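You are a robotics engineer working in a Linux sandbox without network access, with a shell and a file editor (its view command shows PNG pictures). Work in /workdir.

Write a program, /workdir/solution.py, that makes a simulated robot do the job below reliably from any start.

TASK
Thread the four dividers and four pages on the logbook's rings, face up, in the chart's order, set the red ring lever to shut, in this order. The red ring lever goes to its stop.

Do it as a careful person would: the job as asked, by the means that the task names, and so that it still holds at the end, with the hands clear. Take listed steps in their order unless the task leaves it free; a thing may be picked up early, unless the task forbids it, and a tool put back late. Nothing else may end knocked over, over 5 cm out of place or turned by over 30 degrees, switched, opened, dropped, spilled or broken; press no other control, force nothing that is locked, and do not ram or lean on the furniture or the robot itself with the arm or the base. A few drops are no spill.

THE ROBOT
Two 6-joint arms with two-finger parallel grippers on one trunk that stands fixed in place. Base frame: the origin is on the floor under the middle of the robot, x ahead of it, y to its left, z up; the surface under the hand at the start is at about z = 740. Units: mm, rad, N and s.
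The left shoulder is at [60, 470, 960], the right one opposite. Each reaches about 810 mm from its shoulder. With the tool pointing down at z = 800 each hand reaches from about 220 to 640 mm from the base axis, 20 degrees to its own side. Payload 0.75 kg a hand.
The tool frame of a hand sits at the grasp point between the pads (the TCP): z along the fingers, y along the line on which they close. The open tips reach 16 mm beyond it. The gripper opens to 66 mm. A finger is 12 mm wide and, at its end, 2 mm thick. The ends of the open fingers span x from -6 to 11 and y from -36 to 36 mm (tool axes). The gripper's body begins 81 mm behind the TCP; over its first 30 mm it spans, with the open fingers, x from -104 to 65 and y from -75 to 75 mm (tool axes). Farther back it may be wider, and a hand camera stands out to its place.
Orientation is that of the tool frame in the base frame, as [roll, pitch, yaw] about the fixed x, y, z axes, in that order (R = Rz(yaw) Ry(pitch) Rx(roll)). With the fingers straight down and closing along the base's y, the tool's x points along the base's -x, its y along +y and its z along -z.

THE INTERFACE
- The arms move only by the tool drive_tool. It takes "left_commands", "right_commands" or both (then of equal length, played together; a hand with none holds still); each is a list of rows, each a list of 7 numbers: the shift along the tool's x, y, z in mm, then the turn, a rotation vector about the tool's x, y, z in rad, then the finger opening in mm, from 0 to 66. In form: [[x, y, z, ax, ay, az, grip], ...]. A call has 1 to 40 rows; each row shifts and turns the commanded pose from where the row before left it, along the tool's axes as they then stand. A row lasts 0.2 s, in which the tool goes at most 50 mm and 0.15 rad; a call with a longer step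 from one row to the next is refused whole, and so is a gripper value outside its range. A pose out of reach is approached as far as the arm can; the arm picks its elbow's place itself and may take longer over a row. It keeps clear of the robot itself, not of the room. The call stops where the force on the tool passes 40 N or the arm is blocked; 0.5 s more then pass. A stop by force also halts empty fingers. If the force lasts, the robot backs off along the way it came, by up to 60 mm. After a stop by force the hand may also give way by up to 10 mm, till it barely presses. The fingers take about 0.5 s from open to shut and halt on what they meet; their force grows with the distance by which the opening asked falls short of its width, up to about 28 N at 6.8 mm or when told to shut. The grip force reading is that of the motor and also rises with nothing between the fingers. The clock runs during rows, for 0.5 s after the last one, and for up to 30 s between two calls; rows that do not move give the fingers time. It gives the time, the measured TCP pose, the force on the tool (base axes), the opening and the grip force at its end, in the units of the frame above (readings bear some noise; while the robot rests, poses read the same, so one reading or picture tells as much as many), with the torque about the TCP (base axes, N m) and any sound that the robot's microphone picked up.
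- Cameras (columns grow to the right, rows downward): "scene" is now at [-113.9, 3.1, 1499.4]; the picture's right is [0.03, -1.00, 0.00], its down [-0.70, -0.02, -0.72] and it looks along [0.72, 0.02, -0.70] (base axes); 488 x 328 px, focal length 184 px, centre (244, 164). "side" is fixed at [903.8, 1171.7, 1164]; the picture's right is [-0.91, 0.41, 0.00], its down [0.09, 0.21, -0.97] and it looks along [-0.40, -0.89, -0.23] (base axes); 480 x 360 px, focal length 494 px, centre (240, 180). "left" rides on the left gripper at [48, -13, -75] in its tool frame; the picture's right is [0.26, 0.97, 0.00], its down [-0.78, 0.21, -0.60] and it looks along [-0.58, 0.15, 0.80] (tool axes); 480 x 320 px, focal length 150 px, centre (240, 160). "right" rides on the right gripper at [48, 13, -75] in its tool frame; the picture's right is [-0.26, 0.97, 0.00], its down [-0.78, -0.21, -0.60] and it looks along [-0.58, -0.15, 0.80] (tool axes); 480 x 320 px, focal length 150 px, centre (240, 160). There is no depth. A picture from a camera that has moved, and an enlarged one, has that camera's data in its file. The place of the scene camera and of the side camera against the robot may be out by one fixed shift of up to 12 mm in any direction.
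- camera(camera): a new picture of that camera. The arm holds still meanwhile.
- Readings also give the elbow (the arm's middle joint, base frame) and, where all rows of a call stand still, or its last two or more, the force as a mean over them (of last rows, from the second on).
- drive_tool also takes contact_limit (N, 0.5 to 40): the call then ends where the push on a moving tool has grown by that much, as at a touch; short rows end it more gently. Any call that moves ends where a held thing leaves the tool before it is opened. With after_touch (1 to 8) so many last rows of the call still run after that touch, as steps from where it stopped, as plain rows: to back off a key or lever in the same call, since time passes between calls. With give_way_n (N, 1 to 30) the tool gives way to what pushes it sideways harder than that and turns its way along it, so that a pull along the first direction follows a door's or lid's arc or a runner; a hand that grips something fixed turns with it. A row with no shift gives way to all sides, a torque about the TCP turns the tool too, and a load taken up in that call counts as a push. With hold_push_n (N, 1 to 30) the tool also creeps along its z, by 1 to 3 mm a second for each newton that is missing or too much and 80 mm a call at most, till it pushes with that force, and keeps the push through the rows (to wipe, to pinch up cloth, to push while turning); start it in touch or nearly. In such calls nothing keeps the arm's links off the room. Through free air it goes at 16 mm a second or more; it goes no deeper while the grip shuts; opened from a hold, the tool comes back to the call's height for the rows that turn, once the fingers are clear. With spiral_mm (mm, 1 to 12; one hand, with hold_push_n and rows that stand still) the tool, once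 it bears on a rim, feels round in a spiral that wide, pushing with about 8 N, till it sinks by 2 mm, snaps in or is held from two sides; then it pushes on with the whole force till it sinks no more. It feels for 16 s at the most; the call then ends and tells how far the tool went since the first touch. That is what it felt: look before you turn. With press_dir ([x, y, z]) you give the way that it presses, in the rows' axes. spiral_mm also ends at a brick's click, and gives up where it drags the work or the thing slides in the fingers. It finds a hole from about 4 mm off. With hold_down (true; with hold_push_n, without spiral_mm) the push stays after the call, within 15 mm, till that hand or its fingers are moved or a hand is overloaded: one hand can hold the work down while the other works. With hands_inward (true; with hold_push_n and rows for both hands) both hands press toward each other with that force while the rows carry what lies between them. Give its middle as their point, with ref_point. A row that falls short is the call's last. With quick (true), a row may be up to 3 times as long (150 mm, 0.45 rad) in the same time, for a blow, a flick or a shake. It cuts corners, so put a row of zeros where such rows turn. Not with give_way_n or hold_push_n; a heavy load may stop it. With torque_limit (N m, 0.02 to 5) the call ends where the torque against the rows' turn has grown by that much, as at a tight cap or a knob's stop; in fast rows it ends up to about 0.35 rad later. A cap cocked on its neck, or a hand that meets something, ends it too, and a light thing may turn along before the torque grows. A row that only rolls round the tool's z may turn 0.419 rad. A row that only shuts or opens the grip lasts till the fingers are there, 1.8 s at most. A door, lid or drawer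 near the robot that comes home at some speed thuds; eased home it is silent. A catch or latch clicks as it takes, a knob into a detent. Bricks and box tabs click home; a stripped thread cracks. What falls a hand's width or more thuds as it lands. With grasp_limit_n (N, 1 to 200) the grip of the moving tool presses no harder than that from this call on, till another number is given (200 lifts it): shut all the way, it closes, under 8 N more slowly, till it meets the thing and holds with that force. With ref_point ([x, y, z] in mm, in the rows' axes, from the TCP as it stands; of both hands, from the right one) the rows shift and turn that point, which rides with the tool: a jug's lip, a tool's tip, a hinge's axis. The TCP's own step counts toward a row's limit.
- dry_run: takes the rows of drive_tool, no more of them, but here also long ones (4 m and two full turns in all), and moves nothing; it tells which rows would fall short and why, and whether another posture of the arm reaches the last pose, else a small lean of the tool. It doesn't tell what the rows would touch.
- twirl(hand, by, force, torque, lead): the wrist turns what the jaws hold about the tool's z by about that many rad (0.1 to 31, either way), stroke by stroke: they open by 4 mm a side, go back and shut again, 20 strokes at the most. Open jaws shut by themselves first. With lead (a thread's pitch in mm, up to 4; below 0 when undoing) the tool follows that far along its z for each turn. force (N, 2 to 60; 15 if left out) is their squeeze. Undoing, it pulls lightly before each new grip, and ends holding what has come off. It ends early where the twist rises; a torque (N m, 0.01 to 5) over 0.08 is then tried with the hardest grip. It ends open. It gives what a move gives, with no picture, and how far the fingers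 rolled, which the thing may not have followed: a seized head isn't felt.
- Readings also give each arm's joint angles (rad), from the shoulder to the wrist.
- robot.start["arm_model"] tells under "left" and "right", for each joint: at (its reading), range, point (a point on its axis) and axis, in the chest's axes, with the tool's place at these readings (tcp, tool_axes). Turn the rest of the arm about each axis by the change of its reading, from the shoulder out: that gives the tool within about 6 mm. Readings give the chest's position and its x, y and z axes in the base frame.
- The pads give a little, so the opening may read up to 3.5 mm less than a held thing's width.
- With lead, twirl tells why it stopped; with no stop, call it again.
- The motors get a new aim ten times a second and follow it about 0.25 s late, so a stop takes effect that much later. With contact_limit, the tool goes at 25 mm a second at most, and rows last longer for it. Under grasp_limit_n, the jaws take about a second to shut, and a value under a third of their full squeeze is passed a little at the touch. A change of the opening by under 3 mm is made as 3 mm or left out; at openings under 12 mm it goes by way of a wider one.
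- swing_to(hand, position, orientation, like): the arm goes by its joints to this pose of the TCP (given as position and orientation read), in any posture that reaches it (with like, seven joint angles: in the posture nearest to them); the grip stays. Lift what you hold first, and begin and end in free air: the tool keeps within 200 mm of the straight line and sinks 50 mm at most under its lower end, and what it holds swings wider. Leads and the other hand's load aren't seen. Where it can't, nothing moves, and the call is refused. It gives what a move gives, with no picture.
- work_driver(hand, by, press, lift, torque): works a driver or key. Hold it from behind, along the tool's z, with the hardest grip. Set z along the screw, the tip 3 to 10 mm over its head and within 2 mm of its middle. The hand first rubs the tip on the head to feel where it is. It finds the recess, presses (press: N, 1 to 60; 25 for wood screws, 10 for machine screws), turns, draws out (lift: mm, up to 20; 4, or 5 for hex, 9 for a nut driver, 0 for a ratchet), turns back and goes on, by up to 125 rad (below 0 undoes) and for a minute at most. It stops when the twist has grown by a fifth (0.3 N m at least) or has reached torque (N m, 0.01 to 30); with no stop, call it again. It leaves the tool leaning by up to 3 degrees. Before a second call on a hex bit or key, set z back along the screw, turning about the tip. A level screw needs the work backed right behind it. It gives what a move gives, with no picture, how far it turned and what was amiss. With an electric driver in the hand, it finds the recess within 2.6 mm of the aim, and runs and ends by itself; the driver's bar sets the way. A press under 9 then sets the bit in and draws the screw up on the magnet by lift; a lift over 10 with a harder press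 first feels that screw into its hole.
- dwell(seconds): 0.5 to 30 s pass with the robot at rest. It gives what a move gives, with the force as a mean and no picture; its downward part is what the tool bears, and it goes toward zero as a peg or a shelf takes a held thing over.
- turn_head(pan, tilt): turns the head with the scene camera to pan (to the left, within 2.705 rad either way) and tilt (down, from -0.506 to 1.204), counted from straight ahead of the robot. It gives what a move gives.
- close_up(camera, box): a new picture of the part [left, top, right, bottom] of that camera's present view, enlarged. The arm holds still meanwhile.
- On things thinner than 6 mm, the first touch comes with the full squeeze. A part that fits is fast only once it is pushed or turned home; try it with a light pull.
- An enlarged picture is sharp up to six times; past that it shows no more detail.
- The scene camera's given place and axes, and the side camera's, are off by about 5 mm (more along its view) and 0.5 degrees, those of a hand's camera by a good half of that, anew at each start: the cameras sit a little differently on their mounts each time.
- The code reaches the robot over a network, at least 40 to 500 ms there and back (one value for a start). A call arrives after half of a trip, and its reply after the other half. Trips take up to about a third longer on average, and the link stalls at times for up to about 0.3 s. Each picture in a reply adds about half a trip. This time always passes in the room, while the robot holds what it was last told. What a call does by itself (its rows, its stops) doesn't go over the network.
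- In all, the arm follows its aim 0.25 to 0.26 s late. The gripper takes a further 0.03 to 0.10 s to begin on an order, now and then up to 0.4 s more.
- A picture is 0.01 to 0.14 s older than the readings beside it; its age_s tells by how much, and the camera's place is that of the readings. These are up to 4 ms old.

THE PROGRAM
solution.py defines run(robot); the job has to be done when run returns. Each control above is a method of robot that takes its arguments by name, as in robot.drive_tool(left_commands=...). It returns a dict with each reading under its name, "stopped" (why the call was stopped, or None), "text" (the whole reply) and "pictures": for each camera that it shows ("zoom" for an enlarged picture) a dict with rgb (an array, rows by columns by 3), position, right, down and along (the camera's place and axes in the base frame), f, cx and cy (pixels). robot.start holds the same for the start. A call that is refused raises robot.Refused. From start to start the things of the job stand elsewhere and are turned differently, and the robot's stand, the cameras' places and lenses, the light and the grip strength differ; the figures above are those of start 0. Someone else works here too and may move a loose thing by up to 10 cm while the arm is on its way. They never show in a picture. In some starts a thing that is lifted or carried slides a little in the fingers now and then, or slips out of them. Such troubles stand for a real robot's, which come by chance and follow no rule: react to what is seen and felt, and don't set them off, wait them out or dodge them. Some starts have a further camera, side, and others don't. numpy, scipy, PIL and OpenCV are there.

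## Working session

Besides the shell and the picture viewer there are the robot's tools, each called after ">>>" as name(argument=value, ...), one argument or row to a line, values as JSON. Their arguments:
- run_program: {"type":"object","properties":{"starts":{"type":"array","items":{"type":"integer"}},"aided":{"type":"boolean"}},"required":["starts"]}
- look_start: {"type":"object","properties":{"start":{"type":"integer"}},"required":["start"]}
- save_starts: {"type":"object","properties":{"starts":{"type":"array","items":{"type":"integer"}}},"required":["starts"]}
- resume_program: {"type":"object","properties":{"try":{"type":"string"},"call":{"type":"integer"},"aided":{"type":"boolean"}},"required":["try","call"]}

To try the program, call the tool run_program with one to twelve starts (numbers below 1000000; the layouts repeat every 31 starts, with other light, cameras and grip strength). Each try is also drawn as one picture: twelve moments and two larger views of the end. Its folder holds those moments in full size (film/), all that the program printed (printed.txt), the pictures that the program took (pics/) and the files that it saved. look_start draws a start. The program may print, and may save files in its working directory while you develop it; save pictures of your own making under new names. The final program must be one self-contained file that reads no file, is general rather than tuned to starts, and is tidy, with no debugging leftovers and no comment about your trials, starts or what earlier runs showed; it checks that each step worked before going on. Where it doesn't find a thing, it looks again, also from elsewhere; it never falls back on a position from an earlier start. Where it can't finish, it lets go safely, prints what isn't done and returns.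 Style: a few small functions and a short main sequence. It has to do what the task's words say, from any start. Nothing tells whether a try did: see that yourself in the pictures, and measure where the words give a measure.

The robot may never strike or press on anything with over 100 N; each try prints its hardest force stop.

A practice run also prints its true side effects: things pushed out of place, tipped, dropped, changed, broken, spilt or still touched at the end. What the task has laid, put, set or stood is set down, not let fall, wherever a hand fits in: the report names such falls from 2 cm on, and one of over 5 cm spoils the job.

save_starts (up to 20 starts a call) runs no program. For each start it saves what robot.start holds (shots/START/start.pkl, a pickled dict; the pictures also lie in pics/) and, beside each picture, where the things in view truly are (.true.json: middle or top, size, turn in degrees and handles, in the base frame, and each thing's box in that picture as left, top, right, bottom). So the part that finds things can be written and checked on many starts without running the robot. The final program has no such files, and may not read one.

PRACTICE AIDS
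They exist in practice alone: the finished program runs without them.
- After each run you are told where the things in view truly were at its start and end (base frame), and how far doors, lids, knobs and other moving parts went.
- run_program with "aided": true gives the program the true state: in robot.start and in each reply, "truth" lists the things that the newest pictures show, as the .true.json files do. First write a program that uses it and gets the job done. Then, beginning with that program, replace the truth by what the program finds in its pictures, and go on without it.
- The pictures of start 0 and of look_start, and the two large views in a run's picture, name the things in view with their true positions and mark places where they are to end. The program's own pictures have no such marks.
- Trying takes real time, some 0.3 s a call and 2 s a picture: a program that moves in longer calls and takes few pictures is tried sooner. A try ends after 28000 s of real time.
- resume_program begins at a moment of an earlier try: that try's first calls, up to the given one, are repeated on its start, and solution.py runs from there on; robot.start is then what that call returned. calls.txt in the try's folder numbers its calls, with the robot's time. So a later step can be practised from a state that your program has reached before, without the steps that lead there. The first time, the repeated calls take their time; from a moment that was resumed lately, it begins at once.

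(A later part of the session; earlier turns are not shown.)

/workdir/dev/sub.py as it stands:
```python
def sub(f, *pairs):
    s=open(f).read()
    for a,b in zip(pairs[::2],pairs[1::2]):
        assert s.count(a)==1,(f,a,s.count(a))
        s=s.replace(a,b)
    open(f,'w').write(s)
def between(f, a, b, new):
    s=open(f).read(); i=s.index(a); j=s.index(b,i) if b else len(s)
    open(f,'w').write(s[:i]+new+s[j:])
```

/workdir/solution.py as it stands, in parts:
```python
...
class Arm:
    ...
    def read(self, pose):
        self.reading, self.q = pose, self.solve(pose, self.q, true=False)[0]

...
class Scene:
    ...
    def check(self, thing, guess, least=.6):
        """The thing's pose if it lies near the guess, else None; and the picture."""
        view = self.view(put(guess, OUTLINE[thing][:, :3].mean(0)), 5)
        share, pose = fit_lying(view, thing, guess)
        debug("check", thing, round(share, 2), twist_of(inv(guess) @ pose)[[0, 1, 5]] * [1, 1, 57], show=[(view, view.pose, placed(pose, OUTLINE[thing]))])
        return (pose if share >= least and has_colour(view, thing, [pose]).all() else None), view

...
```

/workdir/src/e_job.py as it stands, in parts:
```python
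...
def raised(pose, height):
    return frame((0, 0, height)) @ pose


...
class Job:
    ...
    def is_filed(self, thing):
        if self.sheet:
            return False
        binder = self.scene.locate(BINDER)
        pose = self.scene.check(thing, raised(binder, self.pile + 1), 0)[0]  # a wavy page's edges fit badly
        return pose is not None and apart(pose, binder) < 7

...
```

```bash
cd /workdir && cat src/c_see.py src/d_room.py; cat dev/final.py; cat dev/e28.py; cat dev/mk.sh
```

```text
# ---------------------------------------------------------------- seeing

# hue, its play and the least saturation
HUES = {"red": (4, 13, .35), "yellow": (52, 13, .5), "green": (132, 30, .22), "blue": (217, 25, .3)}


def coloured(view, colour):
    hue, richness, light = cv2.split(cv2.cvtColor(view.rgb / 255, cv2.COLOR_RGB2HSV))
    middle, play, least = HUES[colour]
    return view.free * (abs((hue - middle + 180) % 360 - 180) < play) * (richness > least) * (light > .15)


def has_colour(view, thing, poses):
    """For each pose, whether the picture has the thing's colour where it belongs."""
    if thing == BINDER:
        return np.ones(len(poses), bool)
    mask = cv2.dilate(coloured(view, thing[1]), np.ones((5, 5)))

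    def filled(x0, x1):
        spots = grid((x0, x1, 2), (-80, -20, 4), (0, 0, 1), (1, 1, 1)) @ np.transpose(poses, (0, 2, 1))
        return sample(mask, view.pixel(spots[..., :3])).mean(1) > .6

    return filled(56, 68) & ~filled(-60, 0) if thing[0] == "page" else filled(-60, 0)


def blobs(view, colour):
    mask = cv2.morphologyEx(coloured(view, colour).astype(np.uint8), cv2.MORPH_CLOSE, np.ones((3, 3)))
    found = cv2.findContours(mask, cv2.RETR_EXTERNAL, cv2.CHAIN_APPROX_NONE)[0]
    return [blob[:, 0] for blob in sorted(found, key=cv2.contourArea, reverse=True) if len(blob) > 15]


def chart_spots(view):
    """Where the chart draws the sheets on its paper: dividers in full colour, pages with a header."""
    paper = view.rgb.min(2) > np.maximum(.68 * view.rgb.max(2), .35 * np.percentile(view.rgb, 99))
    spots = {}
    for colour in COLOURS:
        drawn = []
        for blob in blobs(view, colour):
            inside = cv2.fillConvexPoly(np.zeros(paper.shape, np.uint8), cv2.convexHull(blob), 1)
            around = cv2.dilate(inside, np.ones((9, 9))) > cv2.dilate(inside, np.ones((5, 5)))
            if paper[around].mean() > .75 and view.free[around].all():
                drawn.append((blob[:, 0].mean(), blob[:, 1].min()))
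        spots.update(zip((("divider", colour), ("page", colour)), drawn))
    return spots


def box_around(view, point, zoom):
    half = view.size / zoom / 2
    middle = np.clip(view.pixel(point), half, view.size - half)
    return np.r_[middle - half, middle + half].tolist()


def apart(first, second):
    """How far a sheet's holes are at one pose from where they are at the other."""
    return norm((put(first, HOLES) - put(second, HOLES))[:, :2], axis=1).max()


def fit_lying(view, thing, guess):
    """How well a lying thing's outline fits near the guess, with no kind of edge missing, and its pose."""
    fit = seek(lambda x: [(view, inv(guess @ flat(*x)) @ view.pose, OUTLINE[thing])],
               (8, 8, .08), 2000, (5, 3, 2, 2))
    kinds = np.unique(abs(OUTLINE[thing][:, 3:]), axis=0, return_inverse=True)[1].ravel()
    expected = np.maximum(np.bincount(kinds, fit.seen), np.bincount(kinds) / 2)
    return min(fit.share, *np.bincount(kinds, fit.near) / expected), guess @ flat(*fit.x)


def likely_places(view, thing):
    """The two best poses for the thing in a picture of the whole table."""
    spots = grid((220, 700, 41), (-600, 600, 101), (-.6, .6, 13))
    guesses = np.tile(flat(0, 0, 0, LEVEL[thing[0]]), (len(spots), 1, 1))
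    guesses[:, :2, 3], guesses[:, :3, :3] = spots[:, :2], Rotation.from_rotvec(spots * (0, 0, 1)).as_matrix()
    batches = [some[has_colour(view, thing, some)] for some in np.array_split(guesses, 20)]
    scores = [showing(view, inv(some) @ view.pose, OUTLINE[thing][::4]) if len(some) else [] for some in batches]
    best = np.concatenate(batches)[np.concatenate(scores).argsort()[-6:]]
    fits = [fit_lying(view, thing, guess) for guess in best]
    return [pose for _, pose in sorted(fits, key=itemgetter(0), reverse=True)[:2]]


def lies_at(view, thing, pose):
    fit = Fit(lambda x: [(view, view.pose, placed(pose @ flat(*x), OUTLINE[thing]))], (5, 5, .05), (5, 3, 2))
    debug("target", round(fit.share, 2), fit.x)
    return fit.share > .65 and apart(pose, pose @ flat(*fit.x)) < 5


class Scene:
    """The scene camera, and the places of the things as it has seen them."""

    TILT = .87

    def __init__(self, robot):
        self.robot, self.correction, self.places = robot, np.eye(4), {}
        robot.turn_head(pan=0, tilt=self.TILT)
        self.whole = View(robot.camera(camera="scene")["pictures"]["scene"])

    def view(self, point, zoom):
        reply = self.robot.close_up(camera="scene", box=box_around(self.whole, point, zoom))
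        view = View(reply["pictures"]["zoom"], self.whole)
        view.pose = view.pose @ self.correction
        return view

    def edges(self):
        return np.concatenate([placed(pose, OUTLINE[thing]) for thing, pose in self.places.items()])

    def check(self, thing, guess, least=.6):
        """The thing's pose if it lies near the guess, else None; and the picture."""
        view = self.view(put(guess, OUTLINE[thing][:, :3].mean(0)), 5)
        share, pose = fit_lying(view, thing, guess)
        debug("check", thing, round(share, 2), twist_of(inv(guess) @ pose)[[0, 1, 5]] * [1, 1, 57], show=[(view, view.pose, placed(pose, OUTLINE[thing]))])
        return (pose if share >= least and has_colour(view, thing, [pose]).all() else None), view

    def overview(self, pan, point=(430, 0, TABLE), zoom=1.5):
        self.robot.turn_head(pan=pan, tilt=self.TILT)
        view = self.view(point, zoom)
        self.robot.turn_head(pan=0, tilt=self.TILT)
        return view

    def find(self, thing, overviews=(), least=.6):
        """Seek the thing in these pictures, then in new ones with the head turned this way and that."""
        for overview in chain(overviews, map(self.overview, (0, .4, -.4))):
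            for guess in likely_places(overview, thing):
                pose, view = self.check(thing, guess, least)
                if pose is not None:
                    self.places[thing] = pose
                    return view
        raise Trouble(f"the {thing[1]} {thing[0]} is not to be seen")

    def locate(self, thing):
        """Look where the thing is now: where it was, or else anywhere."""
        pose = self.check(thing, self.places[thing])[0] if thing in self.places else None
        if pose is None:
            self.find(thing)
        else:
            self.places[thing] = pose
        return self.places[thing]

    def survey(self):
        """Find everything. Outlines fit only loosely till the camera's pose is corrected."""
        overview, views = self.overview(0), {}
        for things in (SHEETS, [BINDER]):
            views.update({thing: self.find(thing, [overview], .3) for thing in things})
            self.true_up(views)

    def true_up(self, views):
        """Correct the camera's pose by the things' known sizes and heights, given a view of each."""
        def poses(x):
            return {thing: self.places[thing] @ flat(*move) for thing, move in zip(views, x[6:].reshape(-1, 3))}

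        fit = Fit(lambda x: [(views[thing], views[thing].pose @ step(x), placed(pose, OUTLINE[thing]))
                             for thing, pose in poses(x).items()],
                  [7] * 3 + [.008] * 3 + [30, 30, .1] * len(views), (5, 3, 2, 2))
        self.places.update(poses(fit.x))
        self.correction = self.correction @ step(fit.x)
        for view in views.values():
            view.pose = view.pose @ step(fit.x)
        debug("survey", twist_of(self.correction) * [1, 1, 1, 57, 57, 57], fit.share)

    def read_chart(self):
        """The sheets as the chart behind the binder shows them, in two rows of four."""
        for pan in (0, .2, -.2):
            view = self.overview(pan, (780, 30, TABLE + 130), 2.2)
            for thing, pose in self.places.items():
                view.hide(put(pose, OUTLINE[thing][:, :3]), 1)
            spots = chart_spots(view)
            if len(spots) == len(SHEETS):
                rows = sorted(spots, key=lambda thing: spots[thing][1])
                return sorted(rows[:4], key=spots.get) + sorted(rows[4:], key=spots.get)
        raise Trouble("the chart cannot be read")


def hand_view(arm, point=None):
    """A picture from the hand's camera with its fingers left out, enlarged about the point if given."""
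    if point is None:
        picture = arm.robot.camera(camera=arm.side)["pictures"][arm.side]
    else:
        arm.whole.pose = arm.pose @ arm.mount
        picture = arm.robot.close_up(camera=arm.side, box=box_around(arm.whole, point, 2))["pictures"]["zoom"]
    view = View(picture, arm.whole)
    arm.read(view.pose @ inv(arm.given_mount))
    view.pose = arm.pose @ arm.mount
    fingers = put(arm.pose, hand_points(arm.sign, arm.width)[0])
    view.hide(fingers[::2])
    view.hide(fingers[1::2])
    return view


def fix_hand(arm, scene, sheet=None):
    """Find where the hand truly is from the things that its camera sees past the held sheet.
    Gives the picture, or None if it does not match them."""
    view, loads = hand_view(arm), arm.loads(arm.q)
    view.free[cv2.dilate(view.rgb.max(2), np.ones((9, 9))) < 70] = 0
    if sheet:
        view.hide(sheet.outline(), 10)
    play, edges = np.linalg.cholesky(arm.doubt + np.diag(arm.DRIFT ** 2)), scene.edges()
    fit = seek(lambda x: [(view, arm.true_at(arm.q, arm.errors + play @ x, loads) @ arm.mount, edges)],
               np.ones(len(play)))
    pose = arm.true_at(arm.q, arm.errors + play @ fit.x)  # debug
    debug("fix", arm.side, twist_of(inv(arm.pose) @ pose) * [1, 1, 1, 57, 57, 57], round(norm(fit.x), 1), fit.hit.sum(), fit.seen.sum(), show=[(view, pose @ arm.mount, scene.edges())])
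    if fit.hit.sum() < (100 if sheet else 25) or norm(fit.x) > 10 * fit.share - 3:
        return None
    arm.errors, arm.doubt = arm.errors + play @ fit.x, play @ fit.covariance @ play.T
    view.pose = arm.pose @ arm.mount
    return view


def fit_hole(views, middle, rim):
    shifts = grid(*[(-6, 6, 9)] * 3)
    poses = inv([middle @ frame(shift) for shift in shifts])
    start = shifts[sum(showing(view, poses @ view.pose, rim) for view in views).argmax()]
    return Fit(lambda x: [(view, view.pose, placed(middle @ frame(x), rim)) for view in views],
               [4] * 3, (3, 2, 2), start)


class HeldSheet:
    """A sheet pinched by one hand, which has just shut on it where it was at this pose."""

    def __init__(self, thing, arm, pose):
        self.thing, self.arm, self.seen_well = thing, arm, False
        self.held = inv(arm.pose @ frame(TIP)) @ pose  # seen from the fingertips
        self.flatten()

    def flatten(self):
        """Take it to lie flat in the plane between the pads."""
        self.held = frame(axes=swivel(self.held[:3, 2], (0, -self.arm.sign, 0))) @ self.held
        self.held[1, 3], self.bend = 0, np.zeros(6)

    def pose(self):
        return self.arm.pose @ frame(TIP) @ self.held

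    def tool_for(self, pose):
        return pose @ inv(frame(TIP) @ self.held)

    def drooping(self):
        """How it sits in the right hand's fingers when it is held out flat."""
        return frame(axes=turn([.28 * (self.thing[0] == "page"), 0, 0])) @ self.held

    def bent(self, rows, more=0):
        """The rows with their points moved as the sheet is bent. They sag and draw in a little;
        a page whose ends sag droops less as a whole, and one that twists also leans."""
        bend, out = self.bend + more, rows[:, :2] + (0, 44)
        u, v = (out / (85, 54)).T
        wings = 1.5 * np.hypot(u, .4) - .6
        sag = np.c_[wings, u * v, v * v, wings * v, u ** 3, wings - u * u] @ bend
        out = out * (1 - .6 * sag ** 2 / (out ** 2).sum(1))[:, None]
        points = np.c_[out + (0, 34), sag] @ turn([.0105 * bend[0], .014 * bend[1], 0]) - (0, 78, 0)
        return np.c_[points, rows[:, 3:]]

    def outline(self):
        return put(self.pose(), self.bent(OUTLINE[self.thing][:, :3]))

    def fit_to(self, views, edges, spread, count, least):
        """Find how it has slid and turned in the fingers (six numbers) and how it is bent (six)."""
        fingertips, pose = self.arm.pose @ frame(TIP), self.pose()

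        def slipped(x):
            return frame(fingertips[:3, 3]) @ step(x) @ frame(-fingertips[:3, 3]) @ pose

        def model(x):
            back, shape = inv(slipped(x)), self.bent(edges, x[6:])
            return [(view, back @ view.pose, shape) for view in views]

        fit = seek(model, spread * (1 if self.thing[0] == "page" else np.repeat((1, .5, .01), (3, 3, 6))), count)
        debug("sheet", fit.x * np.repeat([1, 57, 1], [3, 3, 6]), round(fit.share, 2), show=model(fit.x))
        if fit.share < least:
            raise Trouble("it is not to be seen in the fingers")
        self.held, self.bend = inv(fingertips) @ slipped(fit.x), self.bend + fit.x[6:]
        return fit.share

    def locate(self, scene):
        """Find the hanging sheet, seen from behind, as a patch of the colour that its middle has."""
        view = scene.view(put(self.pose(), (0, -44, 0)), 3)
        middle = view.pixel(put(self.pose(), grid((-50, 10, 5), (-70, -20, 5), (0, 0, 1))))
        unlike = norm(view.rgb - np.median(sample(view.rgb, middle[None])[0], 0), axis=2)
        view.rgb = np.dstack([120 - 120 * np.exp(-unlike / 80)] * 3)
        edges = punched(edge_box(-85, 85, -97.5, LEFT_EDGE[self.thing[0]] - .5, "white"), hole_rim("white"))
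        self.fit_to([view], edges, np.array([.7, 6, 6, .25, .08, .25] + [1.5] * 6), 12000, .62)

    def find_holes(self, scene, watcher):
        """Where the two holes are, as the scene camera and the other hand's camera see them.
        The binder's place is brought up to date as well."""
        binder, kind = scene.places[BINDER], self.thing[0]
        views = [scene.view(put(binder, (10, 0, 30)), 6), hand_view(watcher, put(binder, (0, 15, 25)))]
        behind = deepcopy(views)
        for view in behind:
            view.hide(self.outline(), 8)
        fit = seek(lambda x: [(view, inv(binder @ flat(*x[:3])) @ view.pose @ step(x[3:] * k), OUTLINE[BINDER])
                              for k, view in enumerate(behind)],
                   [5, 5, .03] + [1] * 3 + [.005] * 3, 1000, (7, 4, 2, 2))
        if fit.share < .7:
            raise Trouble("the binder is not where it was seen")
        scene.places[BINDER], views[1].pose = binder @ flat(*fit.x[:3]), views[1].pose @ step(fit.x[3:])
        debug("binder", fit.x[:6], round(fit.share, 2))
        rim = hole_rim("white" if kind == "page" else self.thing[1])
        edges = punched(OUTLINE[self.thing], rim[::2])
        share = self.fit_to(views, edges, np.array([3, 3, 3, .1, .06, .04, 9, 5, 3, 3, 4, 6]), 4000, .45)
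        middles = [self.pose() @ frame(middle) for middle in self.bent(HOLES)]
        fits = [fit_hole(views, middle, rim) for middle in middles]
        debug("rims", np.ravel([f.x for f in fits]), [f.hit.reshape(2, -1).sum(1).tolist() for f in fits])
        plain = [fit.hit.reshape(2, -1).sum(1).min() > 5 and norm(fit.x) < 18 * (1 - share) + 1 for fit in fits]
        self.seen_well = share > .7 or all(plain)
        return np.array([put(middle, fit.x * seen) for middle, fit, seen in zip(middles, fits, plain)])

# ---------------------------------------------------------------- keeping clear

def hand_points(sign, opening):
    """Points all over the fingers and the gripper's body, in the tool frame."""
    across, out, back, side = grid((0, 1, 5), (0, 1, 5), (0, 1, 20), (-1, 1, 2)).T
    back = 96 * back ** 1.5
    x0, x1 = np.maximum(-2 - .37 * back, -28), np.minimum(8 + .2 * back, 23)
    y0, y1 = np.minimum(.1 * back, 5), np.minimum(2 + .44 * back, 26)
    fingers = np.c_[x0 + (x1 - x0) * across, side * (opening / 2 + y0 + (y1 - y0) * out), 16 - back]
    rail = grid((-22, 18, 4), (-75, 75, 25), (-105, -80, 3))
    camera = grid((40, 65, 2), (-10, 10, 3), (-97, -77, 3)) - (0, 14 * sign, 0)
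    bracket = grid((-112, 18, 8), (-24, 24, 3), (-140, -100, 3))
    wrist = grid((-30, 30, 3), (-30, 30, 3), (-230, -140, 5))
    return fingers, np.r_[rail, camera, bracket, wrist]


def gap_to(points, boxes):
    """The least distance of the points from boxes given as (pose, low corner, high corner)."""
    gaps = []
    for pose, low, high in boxes:
        local = put(inv(pose), points)
        out = np.maximum(low - local, local - high)
        gaps.append((norm(np.maximum(out, 0), axis=1) + np.minimum(out.max(1), 0)).min())
    return min(gaps)


def sheet_box(kind, pose):
    return (pose, (-86, -98, -1), (86, 10, 0)) if kind == "page" else (pose, (-86, -98, -2), (86, 20, 0))


def rings_box(binder):
    return binder, (-100, -10, 0), (70, 60, 55)


def rack_boxes(page):
    """The wooden block under a page, the one for the divider behind it, and their base."""
    return [(page, (-63.5, -117, -22), (95, 19, -1)), (page, (141, -117, -22), (263, 19, 23)),
            (page, (95, -117, -22), (141, 19, -14))]


FURNITURE = [(np.eye(4), (190, -900, 0), (1200, 900, TABLE)), (np.eye(4), (-300, -560, 0), (180, 560, 833))]
import glob,re,sys
text=''.join(open(f).read() for f in sorted(glob.glob('/workdir/src/[a-y]*.py')))
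lines=[l for l in text.split('\n') if not re.match(r'\s*(debug|lever_snap|pick_snap)\(',l) and not l.endswith('# debug')]
out='\n'.join(lines)
assert 'debug' not in out and 'snap' not in out and 'LOG' not in out
compile(out,'solution.py','exec')
open(sys.argv[1] if len(sys.argv)>1 else '/workdir/solution.py','w').write(out)
print(len(lines),'lines; longest',max(map(len,lines)))
def exp(robot):
    robot.start['pictures'].update(robot.camera(camera='right')['pictures'])
    arm = Arm(robot, 'right'); arm.opening = 0; scene = Scene(robot)
    arm.anchor(); P = arm.pose; tip = put(P, TIP)
    def look():
        scene.view(put(arm.pose, (0, 0, 40)), 3); robot.camera(camera='right')
    def about(v): return frame(tip) @ step([0, 0, 0, *np.radians(v)]) @ frame(-tip) @ P
    look()
    for v in ((-70, 0, 0), (0, 0, 0), (0, 40, 0), (0, 0, 0), (0, -50, 0), (0, -90, 0), (0, 0, 0)):
        try: arm.swing(about(v))
        except Trouble as t: print(v, t)
        look(); print(v, arm.width)
#!/bin/sh
# mk.sh experiment.py [extra line]
cd /workdir; cat src/[a-y]*.py dev/harness.py $1 > solution.py; echo "$2" >> solution.py; python3 -m py_compile solution.py
```

```bash
cd /workdir && python3 - <<'EOF'
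exec(open('dev/sub.py').read())
sub('src/e_job.py',
'''        pose = self.scene.check(thing, raised(binder, self.pile + 1), 0)[0]  # a wavy page's edges fit badly
''',
'''        least = .6 * (thing[0] == "divider")  # a wavy page's edges fit badly
        pose = self.scene.check(thing, raised(binder, self.pile + 1), least)[0]
''')
EOF
python3 dev/final.py && cp -r src old/src_g && cp solution.py old/final_g.py && python3 -m pyflakes solution.py 2>&1 | head; ls runs | sed 's/.*start//' | sort -n | uniq | tr '\n' ' '
```

```text
1165 lines; longest 115
python3.13: No module named pyflakes
0 1 2 3 4 5 6 7 8 9 10 12 13 15 17 18 19 20 21 22 24 26 27 29 34 37 39 43 47 49 52 54 57 74 1002 1003 1004 1010 1012 1013 1016 1018 1020 1021 1029 1037 1055 1056 1094 1099 1104 1106 1111 1266 2387 10342 31036 36875 38964 39850 49208 59085 73732 89413 95784 101713 102600 122423 130573 153392 155109 180017 187723 190223 193057 202174 218101 245496 259917 263722 329097 342321 350418 362138 371624 371671 372013 383169 392749 401208 450963 459136 459670 473181 516011 519454 544508 551752 568766 569693 572926 587269 590589 592160 596812 604518 611838 613582 620356 661364 662171 701590 731159 743774 757716 777041 793710 800471 804191 828926 834416 856999 868737 870553 879570 930022 932514 953405 
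```

>>> run_program(
  starts=[310022,769567,210111,558645,331633,53223,570212,41477,117410,744995,832648,717967],
)

```text
start 310022: the program ran to its end; ended at 988 s after 699 calls; force stops 0; side effects: none; picture: runs/073_start310022/film.png
truly, at the start (base frame, mm): blue divider middle [565.0, 267.0, 786.0], turned -92.0 degrees; shut down page middle [380.0, -254.0, 762.0], its own corners [[294.0, -204.0, 761.0], [294.0, -312.0, 762.0], [465.0, -312.0, 762.0], [465.0, -204.0, 762.0]], 100% lying open; green divider middle [548.0, -413.0, 786.0], turned -88.0 degrees; cameras page middle [380.0, 436.0, 762.0], its own corners [[295.0, 486.0, 761.0], [295.0, 378.0, 761.0], [466.0, 378.0, 762.0], [466.0, 486.0, 762.0]], 100% lying open; yellow divider middle [549.0, 445.0, 786.0], turned -98.0 degrees; batteries page middle [380.0, -388.0, 762.0], its own corners [[294.0, -338.0, 761.0], [294.0, -446.0, 761.0], [465.0, -446.0, 762.0], [465.0, -338.0, 762.0]], 100% lying open; red divider middle [545.0, -245.0, 786.0], turned -92.0 degrees; start up page middle [380.0, 302.0, 762.0], its own corners [[295.0, 352.0, 761.0], [295.0, 244.0, 761.0], [466.0, 244.0, 762.0], [466.0, 352.0, 762.0]], 100% lying open; logbook binder middle [509.0, -64.0, 756.0], turned -85.0 degrees; red ring lever middle [418.0, -7.0, 751.0], turned to 45.0 degrees (shut 0.0, open 45.0); logbook ring bow middle [503.0, 13.0, 774.0], turned to 45.0 degrees (shut 0.0, open 45.0); logbook spine middle [501.0, 39.0, 741.0], turned to -0.0 degrees (shut 90.0, open 0.0); logbook front cover middle [493.0, 141.0, 741.0], turned to -0.0 degrees (shut 90.0, open 0.0)
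truly, at the end (base frame, mm): blue divider middle [506.0, -73.0, 744.0], turned -88.0 degrees; shut down page middle [508.0, -69.0, 745.0], its own corners [[421.0, -22.0, 745.0], [425.0, -130.0, 745.0], [595.0, -124.0, 745.0], [591.0, -16.0, 745.0]], 100% lying open; green divider middle [508.0, -73.0, 746.0], turned -87.0 degrees; cameras page middle [508.0, -70.0, 747.0], its own corners [[420.0, -23.0, 747.0], [425.0, -131.0, 747.0], [596.0, -124.0, 747.0], [591.0, -16.0, 747.0]], 100% lying open; yellow divider middle [507.0, -73.0, 748.0], turned -87.0 degrees; batteries page middle [507.0, -69.0, 749.0], its own corners [[420.0, -23.0, 749.0], [424.0, -131.0, 749.0], [595.0, -124.0, 749.0], [591.0, -16.0, 749.0]], 100% lying open; red divider middle [507.0, -74.0, 750.0], turned -87.0 degrees; start up page middle [510.0, -67.0, 751.0], its own corners [[421.0, -24.0, 751.0], [430.0, -132.0, 750.0], [600.0, -118.0, 750.0], [591.0, -11.0, 751.0]], 100% lying open; logbook binder middle [509.0, -61.0, 756.0], turned -85.0 degrees; red ring lever middle [426.0, -3.0, 761.0], turned to -0.0 degrees (shut 0.0, open 45.0)
truly, parts that move: red ring lever turns from 0 (shut) to 45 (open) degrees: 45 at the start, -0 to 45 on the way, -0 at the end; logbook ring bow turns from 0 (shut) to 45 (open) degrees: 45 at the start, -0 to 45 on the way, -0 at the end; logbook spine turns from 90 (shut) to 0 (open) degrees: -0 at the start, -0 to -0 on the way, -0 at the end; logbook front cover turns from 90 (shut) to 0 (open) degrees: -0 at the start, -0 to -0 on the way, -0 at the end; hole punch lever turns from 0 (shut) to 16 (open) degrees: -0 at the start, -0 to -0 on the way, -0 at the end
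All eight sheets are on the rings, and the rings are shut.

start 769567: the program ran to its end; ended at 961 s after 598 calls; force stops 0; side effects: none; picture: runs/073_start769567/film.png
truly, at the start (base frame, mm): blue divider middle [545.0, 281.0, 786.0], turned -93.0 degrees; shut down page middle [380.0, -254.0, 762.0], its own corners [[295.0, -204.0, 761.0], [294.0, -312.0, 762.0], [465.0, -312.0, 762.0], [465.0, -204.0, 762.0]], 100% lying open; green divider middle [570.0, -426.0, 786.0], turned -88.0 degrees; cameras page middle [380.0, 436.0, 762.0], its own corners [[295.0, 486.0, 761.0], [295.0, 378.0, 761.0], [465.0, 378.0, 762.0], [465.0, 486.0, 762.0]], 100% lying open; yellow divider middle [564.0, 452.0, 786.0], turned -96.0 degrees; batteries page middle [380.0, -388.0, 762.0], its own corners [[295.0, -338.0, 761.0], [295.0, -446.0, 761.0], [465.0, -446.0, 762.0], [465.0, -338.0, 762.0]], 100% lying open; red divider middle [568.0, -250.0, 786.0], turned -90.0 degrees; start up page middle [380.0, 302.0, 762.0], its own corners [[295.0, 352.0, 761.0], [295.0, 244.0, 761.0], [465.0, 244.0, 762.0], [465.0, 352.0, 762.0]], 100% lying open; logbook binder middle [489.0, -88.0, 756.0], turned -92.0 degrees; red ring lever middle [405.0, -21.0, 751.0], turned to 45.0 degrees (shut 0.0, open 45.0); logbook front cover middle [497.0, 117.0, 741.0], turned to -0.0 degrees (shut 90.0, open 0.0); logbook ring bow middle [492.0, -11.0, 774.0], turned to 45.0 degrees (shut 0.0, open 45.0); logbook spine middle [493.0, 15.0, 741.0], turned to -0.0 degrees (shut 90.0, open 0.0); box file middle [805.0, -500.0, 920.0], turned -90.0 degrees
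truly, at the end (base frame, mm): blue divider middle [489.0, -100.0, 744.0], turned -93.0 degrees; shut down page middle [489.0, -95.0, 745.0], its own corners [[407.0, -39.0, 745.0], [399.0, -147.0, 745.0], [570.0, -159.0, 745.0], [578.0, -52.0, 745.0]], 100% lying open; green divider middle [492.0, -99.0, 746.0], turned -93.0 degrees; cameras page middle [489.0, -95.0, 747.0], its own corners [[407.0, -39.0, 747.0], [400.0, -147.0, 747.0], [570.0, -159.0, 747.0], [578.0, -51.0, 747.0]], 100% lying open; yellow divider middle [493.0, -100.0, 748.0], turned -92.0 degrees; batteries page middle [489.0, -96.0, 749.0], its own corners [[406.0, -41.0, 749.0], [401.0, -149.0, 749.0], [571.0, -158.0, 749.0], [577.0, -50.0, 749.0]], 100% lying open; red divider middle [492.0, -100.0, 750.0], turned -92.0 degrees; start up page middle [491.0, -95.0, 751.0], its own corners [[407.0, -42.0, 750.0], [404.0, -150.0, 750.0], [575.0, -156.0, 750.0], [578.0, -48.0, 751.0]], 100% lying open; logbook binder middle [492.0, -87.0, 756.0], turned -92.0 degrees; red ring lever middle [415.0, -21.0, 761.0], turned to -0.0 degrees (shut 0.0, open 45.0)
truly, parts that move: red ring lever turns from 0 (shut) to 45 (open) degrees: 45 at the start, -0 to 45 on the way, -0 at the end; logbook front cover turns from 90 (shut) to 0 (open) degrees: -0 at the start, -0 to -0 on the way, -0 at the end; logbook ring bow turns from 0 (shut) to 45 (open) degrees: 45 at the start, -0 to 45 on the way, -0 at the end; logbook spine turns from 90 (shut) to 0 (open) degrees: -0 at the start, -0 to -0 on the way, -0 at the end; hole punch lever turns from 0 (shut) to 16 (open) degrees: -0 at the start, -0 to -0 on the way, -0 at the end
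All eight sheets are on the rings, and the rings are shut.

start 210111: the program ran to its end; ended at 995 s after 615 calls; force stops 0; side effects: none; picture: runs/073_start210111/film.png
truly, at the start (base frame, mm): blue divider middle [554.0, 281.0, 786.0], turned -97.0 degrees; shut down page middle [380.0, -254.0, 762.0], its own corners [[295.0, -204.0, 761.0], [294.0, -312.0, 762.0], [465.0, -312.0, 762.0], [465.0, -204.0, 762.0]], 100% lying open; green divider middle [542.0, -413.0, 786.0], turned -95.0 degrees; cameras page middle [380.0, 436.0, 762.0], its own corners [[295.0, 486.0, 761.0], [295.0, 378.0, 761.0], [465.0, 378.0, 762.0], [465.0, 486.0, 762.0]], 100% lying open; yellow divider middle [560.0, 462.0, 786.0], turned -91.0 degrees; batteries page middle [380.0, -388.0, 762.0], its own corners [[295.0, -338.0, 761.0], [295.0, -446.0, 761.0], [465.0, -446.0, 762.0], [465.0, -338.0, 762.0]], 100% lying open; red divider middle [568.0, -250.0, 786.0], turned -90.0 degrees; start up page middle [380.0, 302.0, 762.0], its own corners [[295.0, 352.0, 761.0], [295.0, 244.0, 761.0], [465.0, 244.0, 762.0], [465.0, 352.0, 762.0]], 100% lying open; logbook binder middle [450.0, -68.0, 756.0], turned -75.0 degrees; red ring lever middle [349.0, -28.0, 751.0], turned to 45.0 degrees (shut 0.0, open 45.0); logbook front cover middle [398.0, 131.0, 741.0], turned to -0.0 degrees (shut 90.0, open 0.0); logbook ring bow middle [430.0, 7.0, 774.0], turned to 45.0 degrees (shut 0.0, open 45.0); logbook spine middle [424.0, 32.0, 741.0], turned to -0.0 degrees (shut 90.0, open 0.0); filing chart middle [795.0, -93.0, 873.0], turned -83.0 degrees
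truly, at the end (base frame, mm): blue divider middle [455.0, -80.0, 744.0], turned -75.0 degrees; shut down page middle [450.0, -76.0, 745.0], its own corners [[356.0, -46.0, 745.0], [379.0, -151.0, 745.0], [546.0, -114.0, 745.0], [523.0, -9.0, 745.0]], 100% lying open; green divider middle [454.0, -81.0, 746.0], turned -76.0 degrees; cameras page middle [450.0, -76.0, 747.0], its own corners [[355.0, -47.0, 747.0], [380.0, -152.0, 747.0], [546.0, -114.0, 747.0], [522.0, -8.0, 747.0]], 100% lying open; yellow divider middle [456.0, -78.0, 748.0], turned -74.0 degrees; batteries page middle [450.0, -76.0, 749.0], its own corners [[355.0, -47.0, 749.0], [380.0, -152.0, 749.0], [546.0, -113.0, 748.0], [521.0, -8.0, 749.0]], 100% lying open; red divider middle [452.0, -81.0, 750.0], turned -75.0 degrees; start up page middle [452.0, -74.0, 751.0], its own corners [[357.0, -49.0, 751.0], [385.0, -153.0, 751.0], [550.0, -107.0, 750.0], [521.0, -3.0, 751.0]], 100% lying open; logbook binder middle [450.0, -68.0, 756.0], turned -75.0 degrees; red ring lever middle [358.0, -26.0, 761.0], turned to -0.0 degrees (shut 0.0, open 45.0)
truly, parts that move: red ring lever turns from 0 (shut) to 45 (open) degrees: 45 at the start, -0 to 45 on the way, -0 at the end; logbook front cover turns from 90 (shut) to 0 (open) degrees: -0 at the start, -0 to -0 on the way, -0 at the end; logbook ring bow turns from 0 (shut) to 45 (open) degrees: 45 at the start, -0 to 45 on the way, -0 at the end; logbook spine turns from 90 (shut) to 0 (open) degrees: -0 at the start, -0 to -0 on the way, -0 at the end; hole punch lever turns from 0 (shut) to 16 (open) degrees: -0 at the start, -0 to -0 on the way, -0 at the end
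All eight sheets are on the rings, and the rings are shut.

start 558645: the program ran to its end; ended at 904 s after 568 calls; force stops 0; side effects: none; picture: runs/073_start558645/film.png
truly, at the start (base frame, mm): blue divider middle [549.0, 284.0, 786.0], turned -97.0 degrees; shut down page middle [380.0, -254.0, 762.0], its own corners [[294.0, -204.0, 761.0], [294.0, -312.0, 762.0], [465.0, -312.0, 762.0], [465.0, -204.0, 762.0]], 100% lying open; green divider middle [550.0, -417.0, 786.0], turned -97.0 degrees; cameras page middle [380.0, 436.0, 762.0], its own corners [[295.0, 486.0, 761.0], [295.0, 378.0, 761.0], [466.0, 378.0, 762.0], [466.0, 486.0, 762.0]], 100% lying open; yellow divider middle [550.0, 457.0, 786.0], turned -77.0 degrees; batteries page middle [380.0, -388.0, 762.0], its own corners [[294.0, -338.0, 761.0], [294.0, -446.0, 761.0], [465.0, -446.0, 762.0], [465.0, -338.0, 762.0]], 100% lying open; red divider middle [560.0, -248.0, 786.0], turned -86.0 degrees; start up page middle [380.0, 302.0, 762.0], its own corners [[295.0, 352.0, 761.0], [295.0, 244.0, 761.0], [466.0, 244.0, 762.0], [466.0, 352.0, 762.0]], 100% lying open; logbook binder middle [451.0, -72.0, 756.0], turned -85.0 degrees; red ring lever middle [359.0, -16.0, 751.0], turned to 45.0 degrees (shut 0.0, open 45.0); logbook front cover middle [433.0, 132.0, 741.0], turned to -0.0 degrees (shut 90.0, open 0.0); logbook ring bow middle [444.0, 4.0, 774.0], turned to 45.0 degrees (shut 0.0, open 45.0); logbook spine middle [442.0, 30.0, 741.0], turned to -0.0 degrees (shut 90.0, open 0.0)
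truly, at the end (base frame, mm): blue divider middle [455.0, -84.0, 744.0], turned -86.0 degrees; shut down page middle [452.0, -80.0, 745.0], its own corners [[364.0, -36.0, 745.0], [371.0, -143.0, 745.0], [541.0, -132.0, 745.0], [534.0, -24.0, 745.0]], 100% lying open; green divider middle [454.0, -85.0, 746.0], turned -85.0 degrees; cameras page middle [452.0, -81.0, 747.0], its own corners [[363.0, -36.0, 747.0], [370.0, -144.0, 747.0], [540.0, -133.0, 747.0], [534.0, -26.0, 747.0]], 100% lying open; yellow divider middle [455.0, -85.0, 748.0], turned -86.0 degrees; batteries page middle [452.0, -81.0, 749.0], its own corners [[363.0, -36.0, 749.0], [370.0, -144.0, 749.0], [540.0, -133.0, 749.0], [534.0, -26.0, 749.0]], 100% lying open; red divider middle [455.0, -86.0, 750.0], turned -86.0 degrees; start up page middle [453.0, -81.0, 751.0], its own corners [[364.0, -38.0, 751.0], [372.0, -145.0, 750.0], [542.0, -133.0, 750.0], [535.0, -25.0, 751.0]], 100% lying open; logbook binder middle [453.0, -73.0, 756.0], turned -85.0 degrees; red ring lever middle [370.0, -16.0, 761.0], turned to -0.0 degrees (shut 0.0, open 45.0)
truly, parts that move: red ring lever turns from 0 (shut) to 45 (open) degrees: 45 at the start, -0 to 45 on the way, -0 at the end; logbook front cover turns from 90 (shut) to 0 (open) degrees: -0 at the start, -0 to -0 on the way, -0 at the end; logbook ring bow turns from 0 (shut) to 45 (open) degrees: 45 at the start, -0 to 45 on the way, -0 at the end; logbook spine turns from 90 (shut) to 0 (open) degrees: -0 at the start, -0 to -0 on the way, -0 at the end; hole punch lever turns from 0 (shut) to 16 (open) degrees: -0 at the start, -0 to -0 on the way, -0 at the end
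All eight sheets are on the rings, and the rings are shut.

start 331633: the program ran to its end; ended at 920 s after 627 calls; force stops 0; side effects: none; picture: runs/073_start331633/film.png
truly, at the start (base frame, mm): blue divider middle [554.0, 263.0, 786.0], turned -91.0 degrees; shut down page middle [380.0, -254.0, 762.0], its own corners [[294.0, -204.0, 761.0], [294.0, -312.0, 762.0], [465.0, -312.0, 762.0], [465.0, -204.0, 762.0]], 100% lying open; green divider middle [555.0, -408.0, 786.0], turned -85.0 degrees; cameras page middle [380.0, 436.0, 762.0], its own corners [[295.0, 486.0, 761.0], [295.0, 378.0, 761.0], [466.0, 378.0, 762.0], [466.0, 486.0, 762.0]], 100% lying open; yellow divider middle [541.0, 449.0, 786.0], turned -86.0 degrees; batteries page middle [380.0, -388.0, 762.0], its own corners [[294.0, -338.0, 761.0], [294.0, -446.0, 761.0], [465.0, -446.0, 762.0], [465.0, -338.0, 762.0]], 100% lying open; red divider middle [568.0, -250.0, 786.0], turned -90.0 degrees; start up page middle [380.0, 302.0, 762.0], its own corners [[295.0, 352.0, 761.0], [295.0, 244.0, 761.0], [466.0, 244.0, 762.0], [466.0, 352.0, 762.0]], 100% lying open; logbook binder middle [510.0, -69.0, 756.0], turned -107.0 degrees; red ring lever middle [445.0, 18.0, 751.0], turned to 45.0 degrees (shut 0.0, open 45.0); logbook ring bow middle [532.0, 5.0, 774.0], turned to 45.0 degrees (shut 0.0, open 45.0); logbook spine middle [540.0, 30.0, 741.0], turned to -0.0 degrees (shut 90.0, open 0.0); logbook front cover middle [570.0, 128.0, 741.0], turned to -0.0 degrees (shut 90.0, open 0.0)
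truly, at the end (base frame, mm): blue divider middle [505.0, -81.0, 744.0], turned -107.0 degrees; shut down page middle [505.0, -75.0, 745.0], its own corners [[441.0, 0.0, 745.0], [405.0, -102.0, 744.0], [566.0, -159.0, 745.0], [602.0, -57.0, 745.0]], 100% lying open; green divider middle [506.0, -81.0, 746.0], turned -107.0 degrees; cameras page middle [505.0, -75.0, 747.0], its own corners [[440.0, 0.0, 747.0], [405.0, -102.0, 747.0], [566.0, -158.0, 747.0], [602.0, -56.0, 747.0]], 100% lying open; yellow divider middle [507.0, -78.0, 748.0], turned -107.0 degrees; batteries page middle [505.0, -75.0, 749.0], its own corners [[440.0, 0.0, 749.0], [405.0, -102.0, 749.0], [566.0, -158.0, 748.0], [602.0, -56.0, 749.0]], 100% lying open; red divider middle [505.0, -80.0, 750.0], turned -108.0 degrees; start up page middle [506.0, -77.0, 751.0], its own corners [[439.0, -4.0, 751.0], [407.0, -108.0, 750.0], [571.0, -158.0, 750.0], [602.0, -54.0, 751.0]], 100% lying open; logbook binder middle [510.0, -68.0, 756.0], turned -107.0 degrees; red ring lever middle [453.0, 16.0, 761.0], turned to -0.0 degrees (shut 0.0, open 45.0)
truly, parts that move: red ring lever turns from 0 (shut) to 45 (open) degrees: 45 at the start, -0 to 45 on the way, -0 at the end; logbook ring bow turns from 0 (shut) to 45 (open) degrees: 45 at the start, -0 to 45 on the way, -0 at the end; logbook spine turns from 90 (shut) to 0 (open) degrees: -0 at the start, -0 to -0 on the way, -0 at the end; logbook front cover turns from 90 (shut) to 0 (open) degrees: -0 at the start, -0 to -0 on the way, -0 at the end; hole punch lever turns from 0 (shut) to 16 (open) degrees: -0 at the start, -0 to -0 on the way, -0 at the end
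All eight sheets are on the rings, and the rings are shut.

start 53223: the program ran to its end; ended at 996 s after 581 calls; force stops 0; side effects: none; picture: runs/073_start53223/film.png
truly, at the start (base frame, mm): blue divider middle [499.0, 244.0, 786.0], turned -91.0 degrees; shut down page middle [330.0, -304.0, 762.0], its own corners [[244.0, -254.0, 761.0], [244.0, -362.0, 762.0], [415.0, -362.0, 762.0], [415.0, -254.0, 762.0]], 100% lying open; green divider middle [511.0, -465.0, 786.0], turned -95.0 degrees; cameras page middle [330.0, 386.0, 762.0], its own corners [[245.0, 436.0, 761.0], [245.0, 328.0, 761.0], [416.0, 328.0, 762.0], [416.0, 436.0, 762.0]], 100% lying open; yellow divider middle [493.0, 402.0, 786.0], turned -93.0 degrees; batteries page middle [330.0, -438.0, 762.0], its own corners [[244.0, -388.0, 761.0], [244.0, -496.0, 761.0], [415.0, -496.0, 762.0], [415.0, -388.0, 762.0]], 100% lying open; red divider middle [505.0, -303.0, 786.0], turned -88.0 degrees; start up page middle [330.0, 252.0, 762.0], its own corners [[245.0, 302.0, 761.0], [245.0, 194.0, 761.0], [416.0, 194.0, 762.0], [416.0, 302.0, 762.0]], 100% lying open; logbook binder middle [436.0, -127.0, 756.0], turned -95.0 degrees; red ring lever middle [356.0, -55.0, 751.0], turned to 45.0 degrees (shut 0.0, open 45.0); logbook ring bow middle [444.0, -50.0, 774.0], turned to 45.0 degrees (shut 0.0, open 45.0); logbook front cover middle [456.0, 77.0, 741.0], turned to -0.0 degrees (shut 90.0, open 0.0); logbook spine middle [446.0, -25.0, 741.0], turned to -0.0 degrees (shut 90.0, open 0.0)
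truly, at the end (base frame, mm): blue divider middle [438.0, -135.0, 744.0], turned -96.0 degrees; shut down page middle [436.0, -131.0, 745.0], its own corners [[357.0, -71.0, 745.0], [344.0, -178.0, 745.0], [513.0, -199.0, 745.0], [527.0, -92.0, 745.0]], 100% lying open; green divider middle [437.0, -135.0, 746.0], turned -96.0 degrees; cameras page middle [436.0, -131.0, 747.0], its own corners [[357.0, -71.0, 747.0], [344.0, -178.0, 747.0], [514.0, -199.0, 747.0], [527.0, -92.0, 747.0]], 100% lying open; yellow divider middle [436.0, -135.0, 748.0], turned -97.0 degrees; batteries page middle [436.0, -131.0, 749.0], its own corners [[357.0, -71.0, 749.0], [344.0, -178.0, 749.0], [514.0, -199.0, 749.0], [527.0, -92.0, 749.0]], 100% lying open; red divider middle [436.0, -134.0, 750.0], turned -97.0 degrees; start up page middle [437.0, -132.0, 751.0], its own corners [[356.0, -76.0, 750.0], [347.0, -183.0, 750.0], [517.0, -197.0, 751.0], [526.0, -90.0, 751.0]], 100% lying open; logbook binder middle [439.0, -123.0, 756.0], turned -95.0 degrees; red ring lever middle [366.0, -53.0, 761.0], turned to -0.0 degrees (shut 0.0, open 45.0); box file middle [755.0, -550.0, 920.0], turned -90.0 degrees
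truly, parts that move: red ring lever turns from 0 (shut) to 45 (open) degrees: 45 at the start, -0 to 45 on the way, -0 at the end; logbook ring bow turns from 0 (shut) to 45 (open) degrees: 45 at the start, -0 to 45 on the way, -0 at the end; logbook front cover turns from 90 (shut) to 0 (open) degrees: -0 at the start, -0 to -0 on the way, -0 at the end; logbook spine turns from 90 (shut) to 0 (open) degrees: -0 at the start, -0 to -0 on the way, -0 at the end; hole punch lever turns from 0 (shut) to 16 (open) degrees: -0 at the start, -0 to -0 on the way, -0 at the end
All eight sheets are on the rings, and the rings are shut.

start 570212: the program ran to its end; ended at 928 s after 563 calls; force stops 0; side effects: none; picture: runs/073_start570212/film.png
truly, at the start (base frame, mm): blue divider middle [546.0, 164.0, 786.0], turned -91.0 degrees; shut down page middle [380.0, -354.0, 762.0], its own corners [[294.0, -304.0, 761.0], [294.0, -412.0, 762.0], [465.0, -412.0, 762.0], [465.0, -304.0, 762.0]], 100% lying open; green divider middle [562.0, -509.0, 786.0], turned -85.0 degrees; cameras page middle [380.0, 336.0, 762.0], its own corners [[295.0, 386.0, 761.0], [295.0, 278.0, 761.0], [466.0, 278.0, 762.0], [466.0, 386.0, 762.0]], 100% lying open; yellow divider middle [566.0, 341.0, 786.0], turned -93.0 degrees; batteries page middle [380.0, -488.0, 762.0], its own corners [[294.0, -438.0, 761.0], [294.0, -546.0, 761.0], [465.0, -546.0, 762.0], [465.0, -438.0, 762.0]], 100% lying open; red divider middle [568.0, -350.0, 786.0], turned -90.0 degrees; start up page middle [380.0, 202.0, 762.0], its own corners [[295.0, 252.0, 761.0], [295.0, 144.0, 761.0], [466.0, 144.0, 762.0], [466.0, 252.0, 762.0]], 100% lying open; logbook binder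 middle [426.0, -180.0, 756.0], turned -93.0 degrees; red ring lever middle [342.0, -111.0, 751.0], turned to 45.0 degrees (shut 0.0, open 45.0); logbook front cover middle [436.0, 25.0, 741.0], turned to -0.0 degrees (shut 90.0, open 0.0); logbook ring bow middle [430.0, -103.0, 774.0], turned to 45.0 degrees (shut 0.0, open 45.0); logbook spine middle [431.0, -77.0, 741.0], turned to -0.0 degrees (shut 90.0, open 0.0)
truly, at the end (base frame, mm): blue divider middle [431.0, -187.0, 744.0], turned -93.0 degrees; shut down page middle [431.0, -181.0, 745.0], its own corners [[348.0, -127.0, 745.0], [343.0, -235.0, 745.0], [514.0, -243.0, 745.0], [519.0, -135.0, 745.0]], 100% lying open; green divider middle [430.0, -188.0, 746.0], turned -94.0 degrees; cameras page middle [431.0, -181.0, 747.0], its own corners [[348.0, -127.0, 747.0], [343.0, -235.0, 747.0], [513.0, -243.0, 747.0], [519.0, -135.0, 747.0]], 100% lying open; yellow divider middle [427.0, -186.0, 748.0], turned -95.0 degrees; batteries page middle [430.0, -183.0, 749.0], its own corners [[347.0, -127.0, 749.0], [341.0, -235.0, 749.0], [511.0, -246.0, 748.0], [518.0, -138.0, 749.0]], 100% lying open; red divider middle [428.0, -188.0, 750.0], turned -94.0 degrees; start up page middle [428.0, -182.0, 751.0], its own corners [[347.0, -125.0, 751.0], [338.0, -233.0, 750.0], [508.0, -247.0, 750.0], [517.0, -139.0, 751.0]], 100% lying open; logbook binder middle [431.0, -174.0, 756.0], turned -94.0 degrees; red ring lever middle [357.0, -105.0, 761.0], turned to -0.0 degrees (shut 0.0, open 45.0); logbook ring bow middle [434.0, -121.0, 775.0], turned to -0.0 degrees (shut 0.0, open 45.0)
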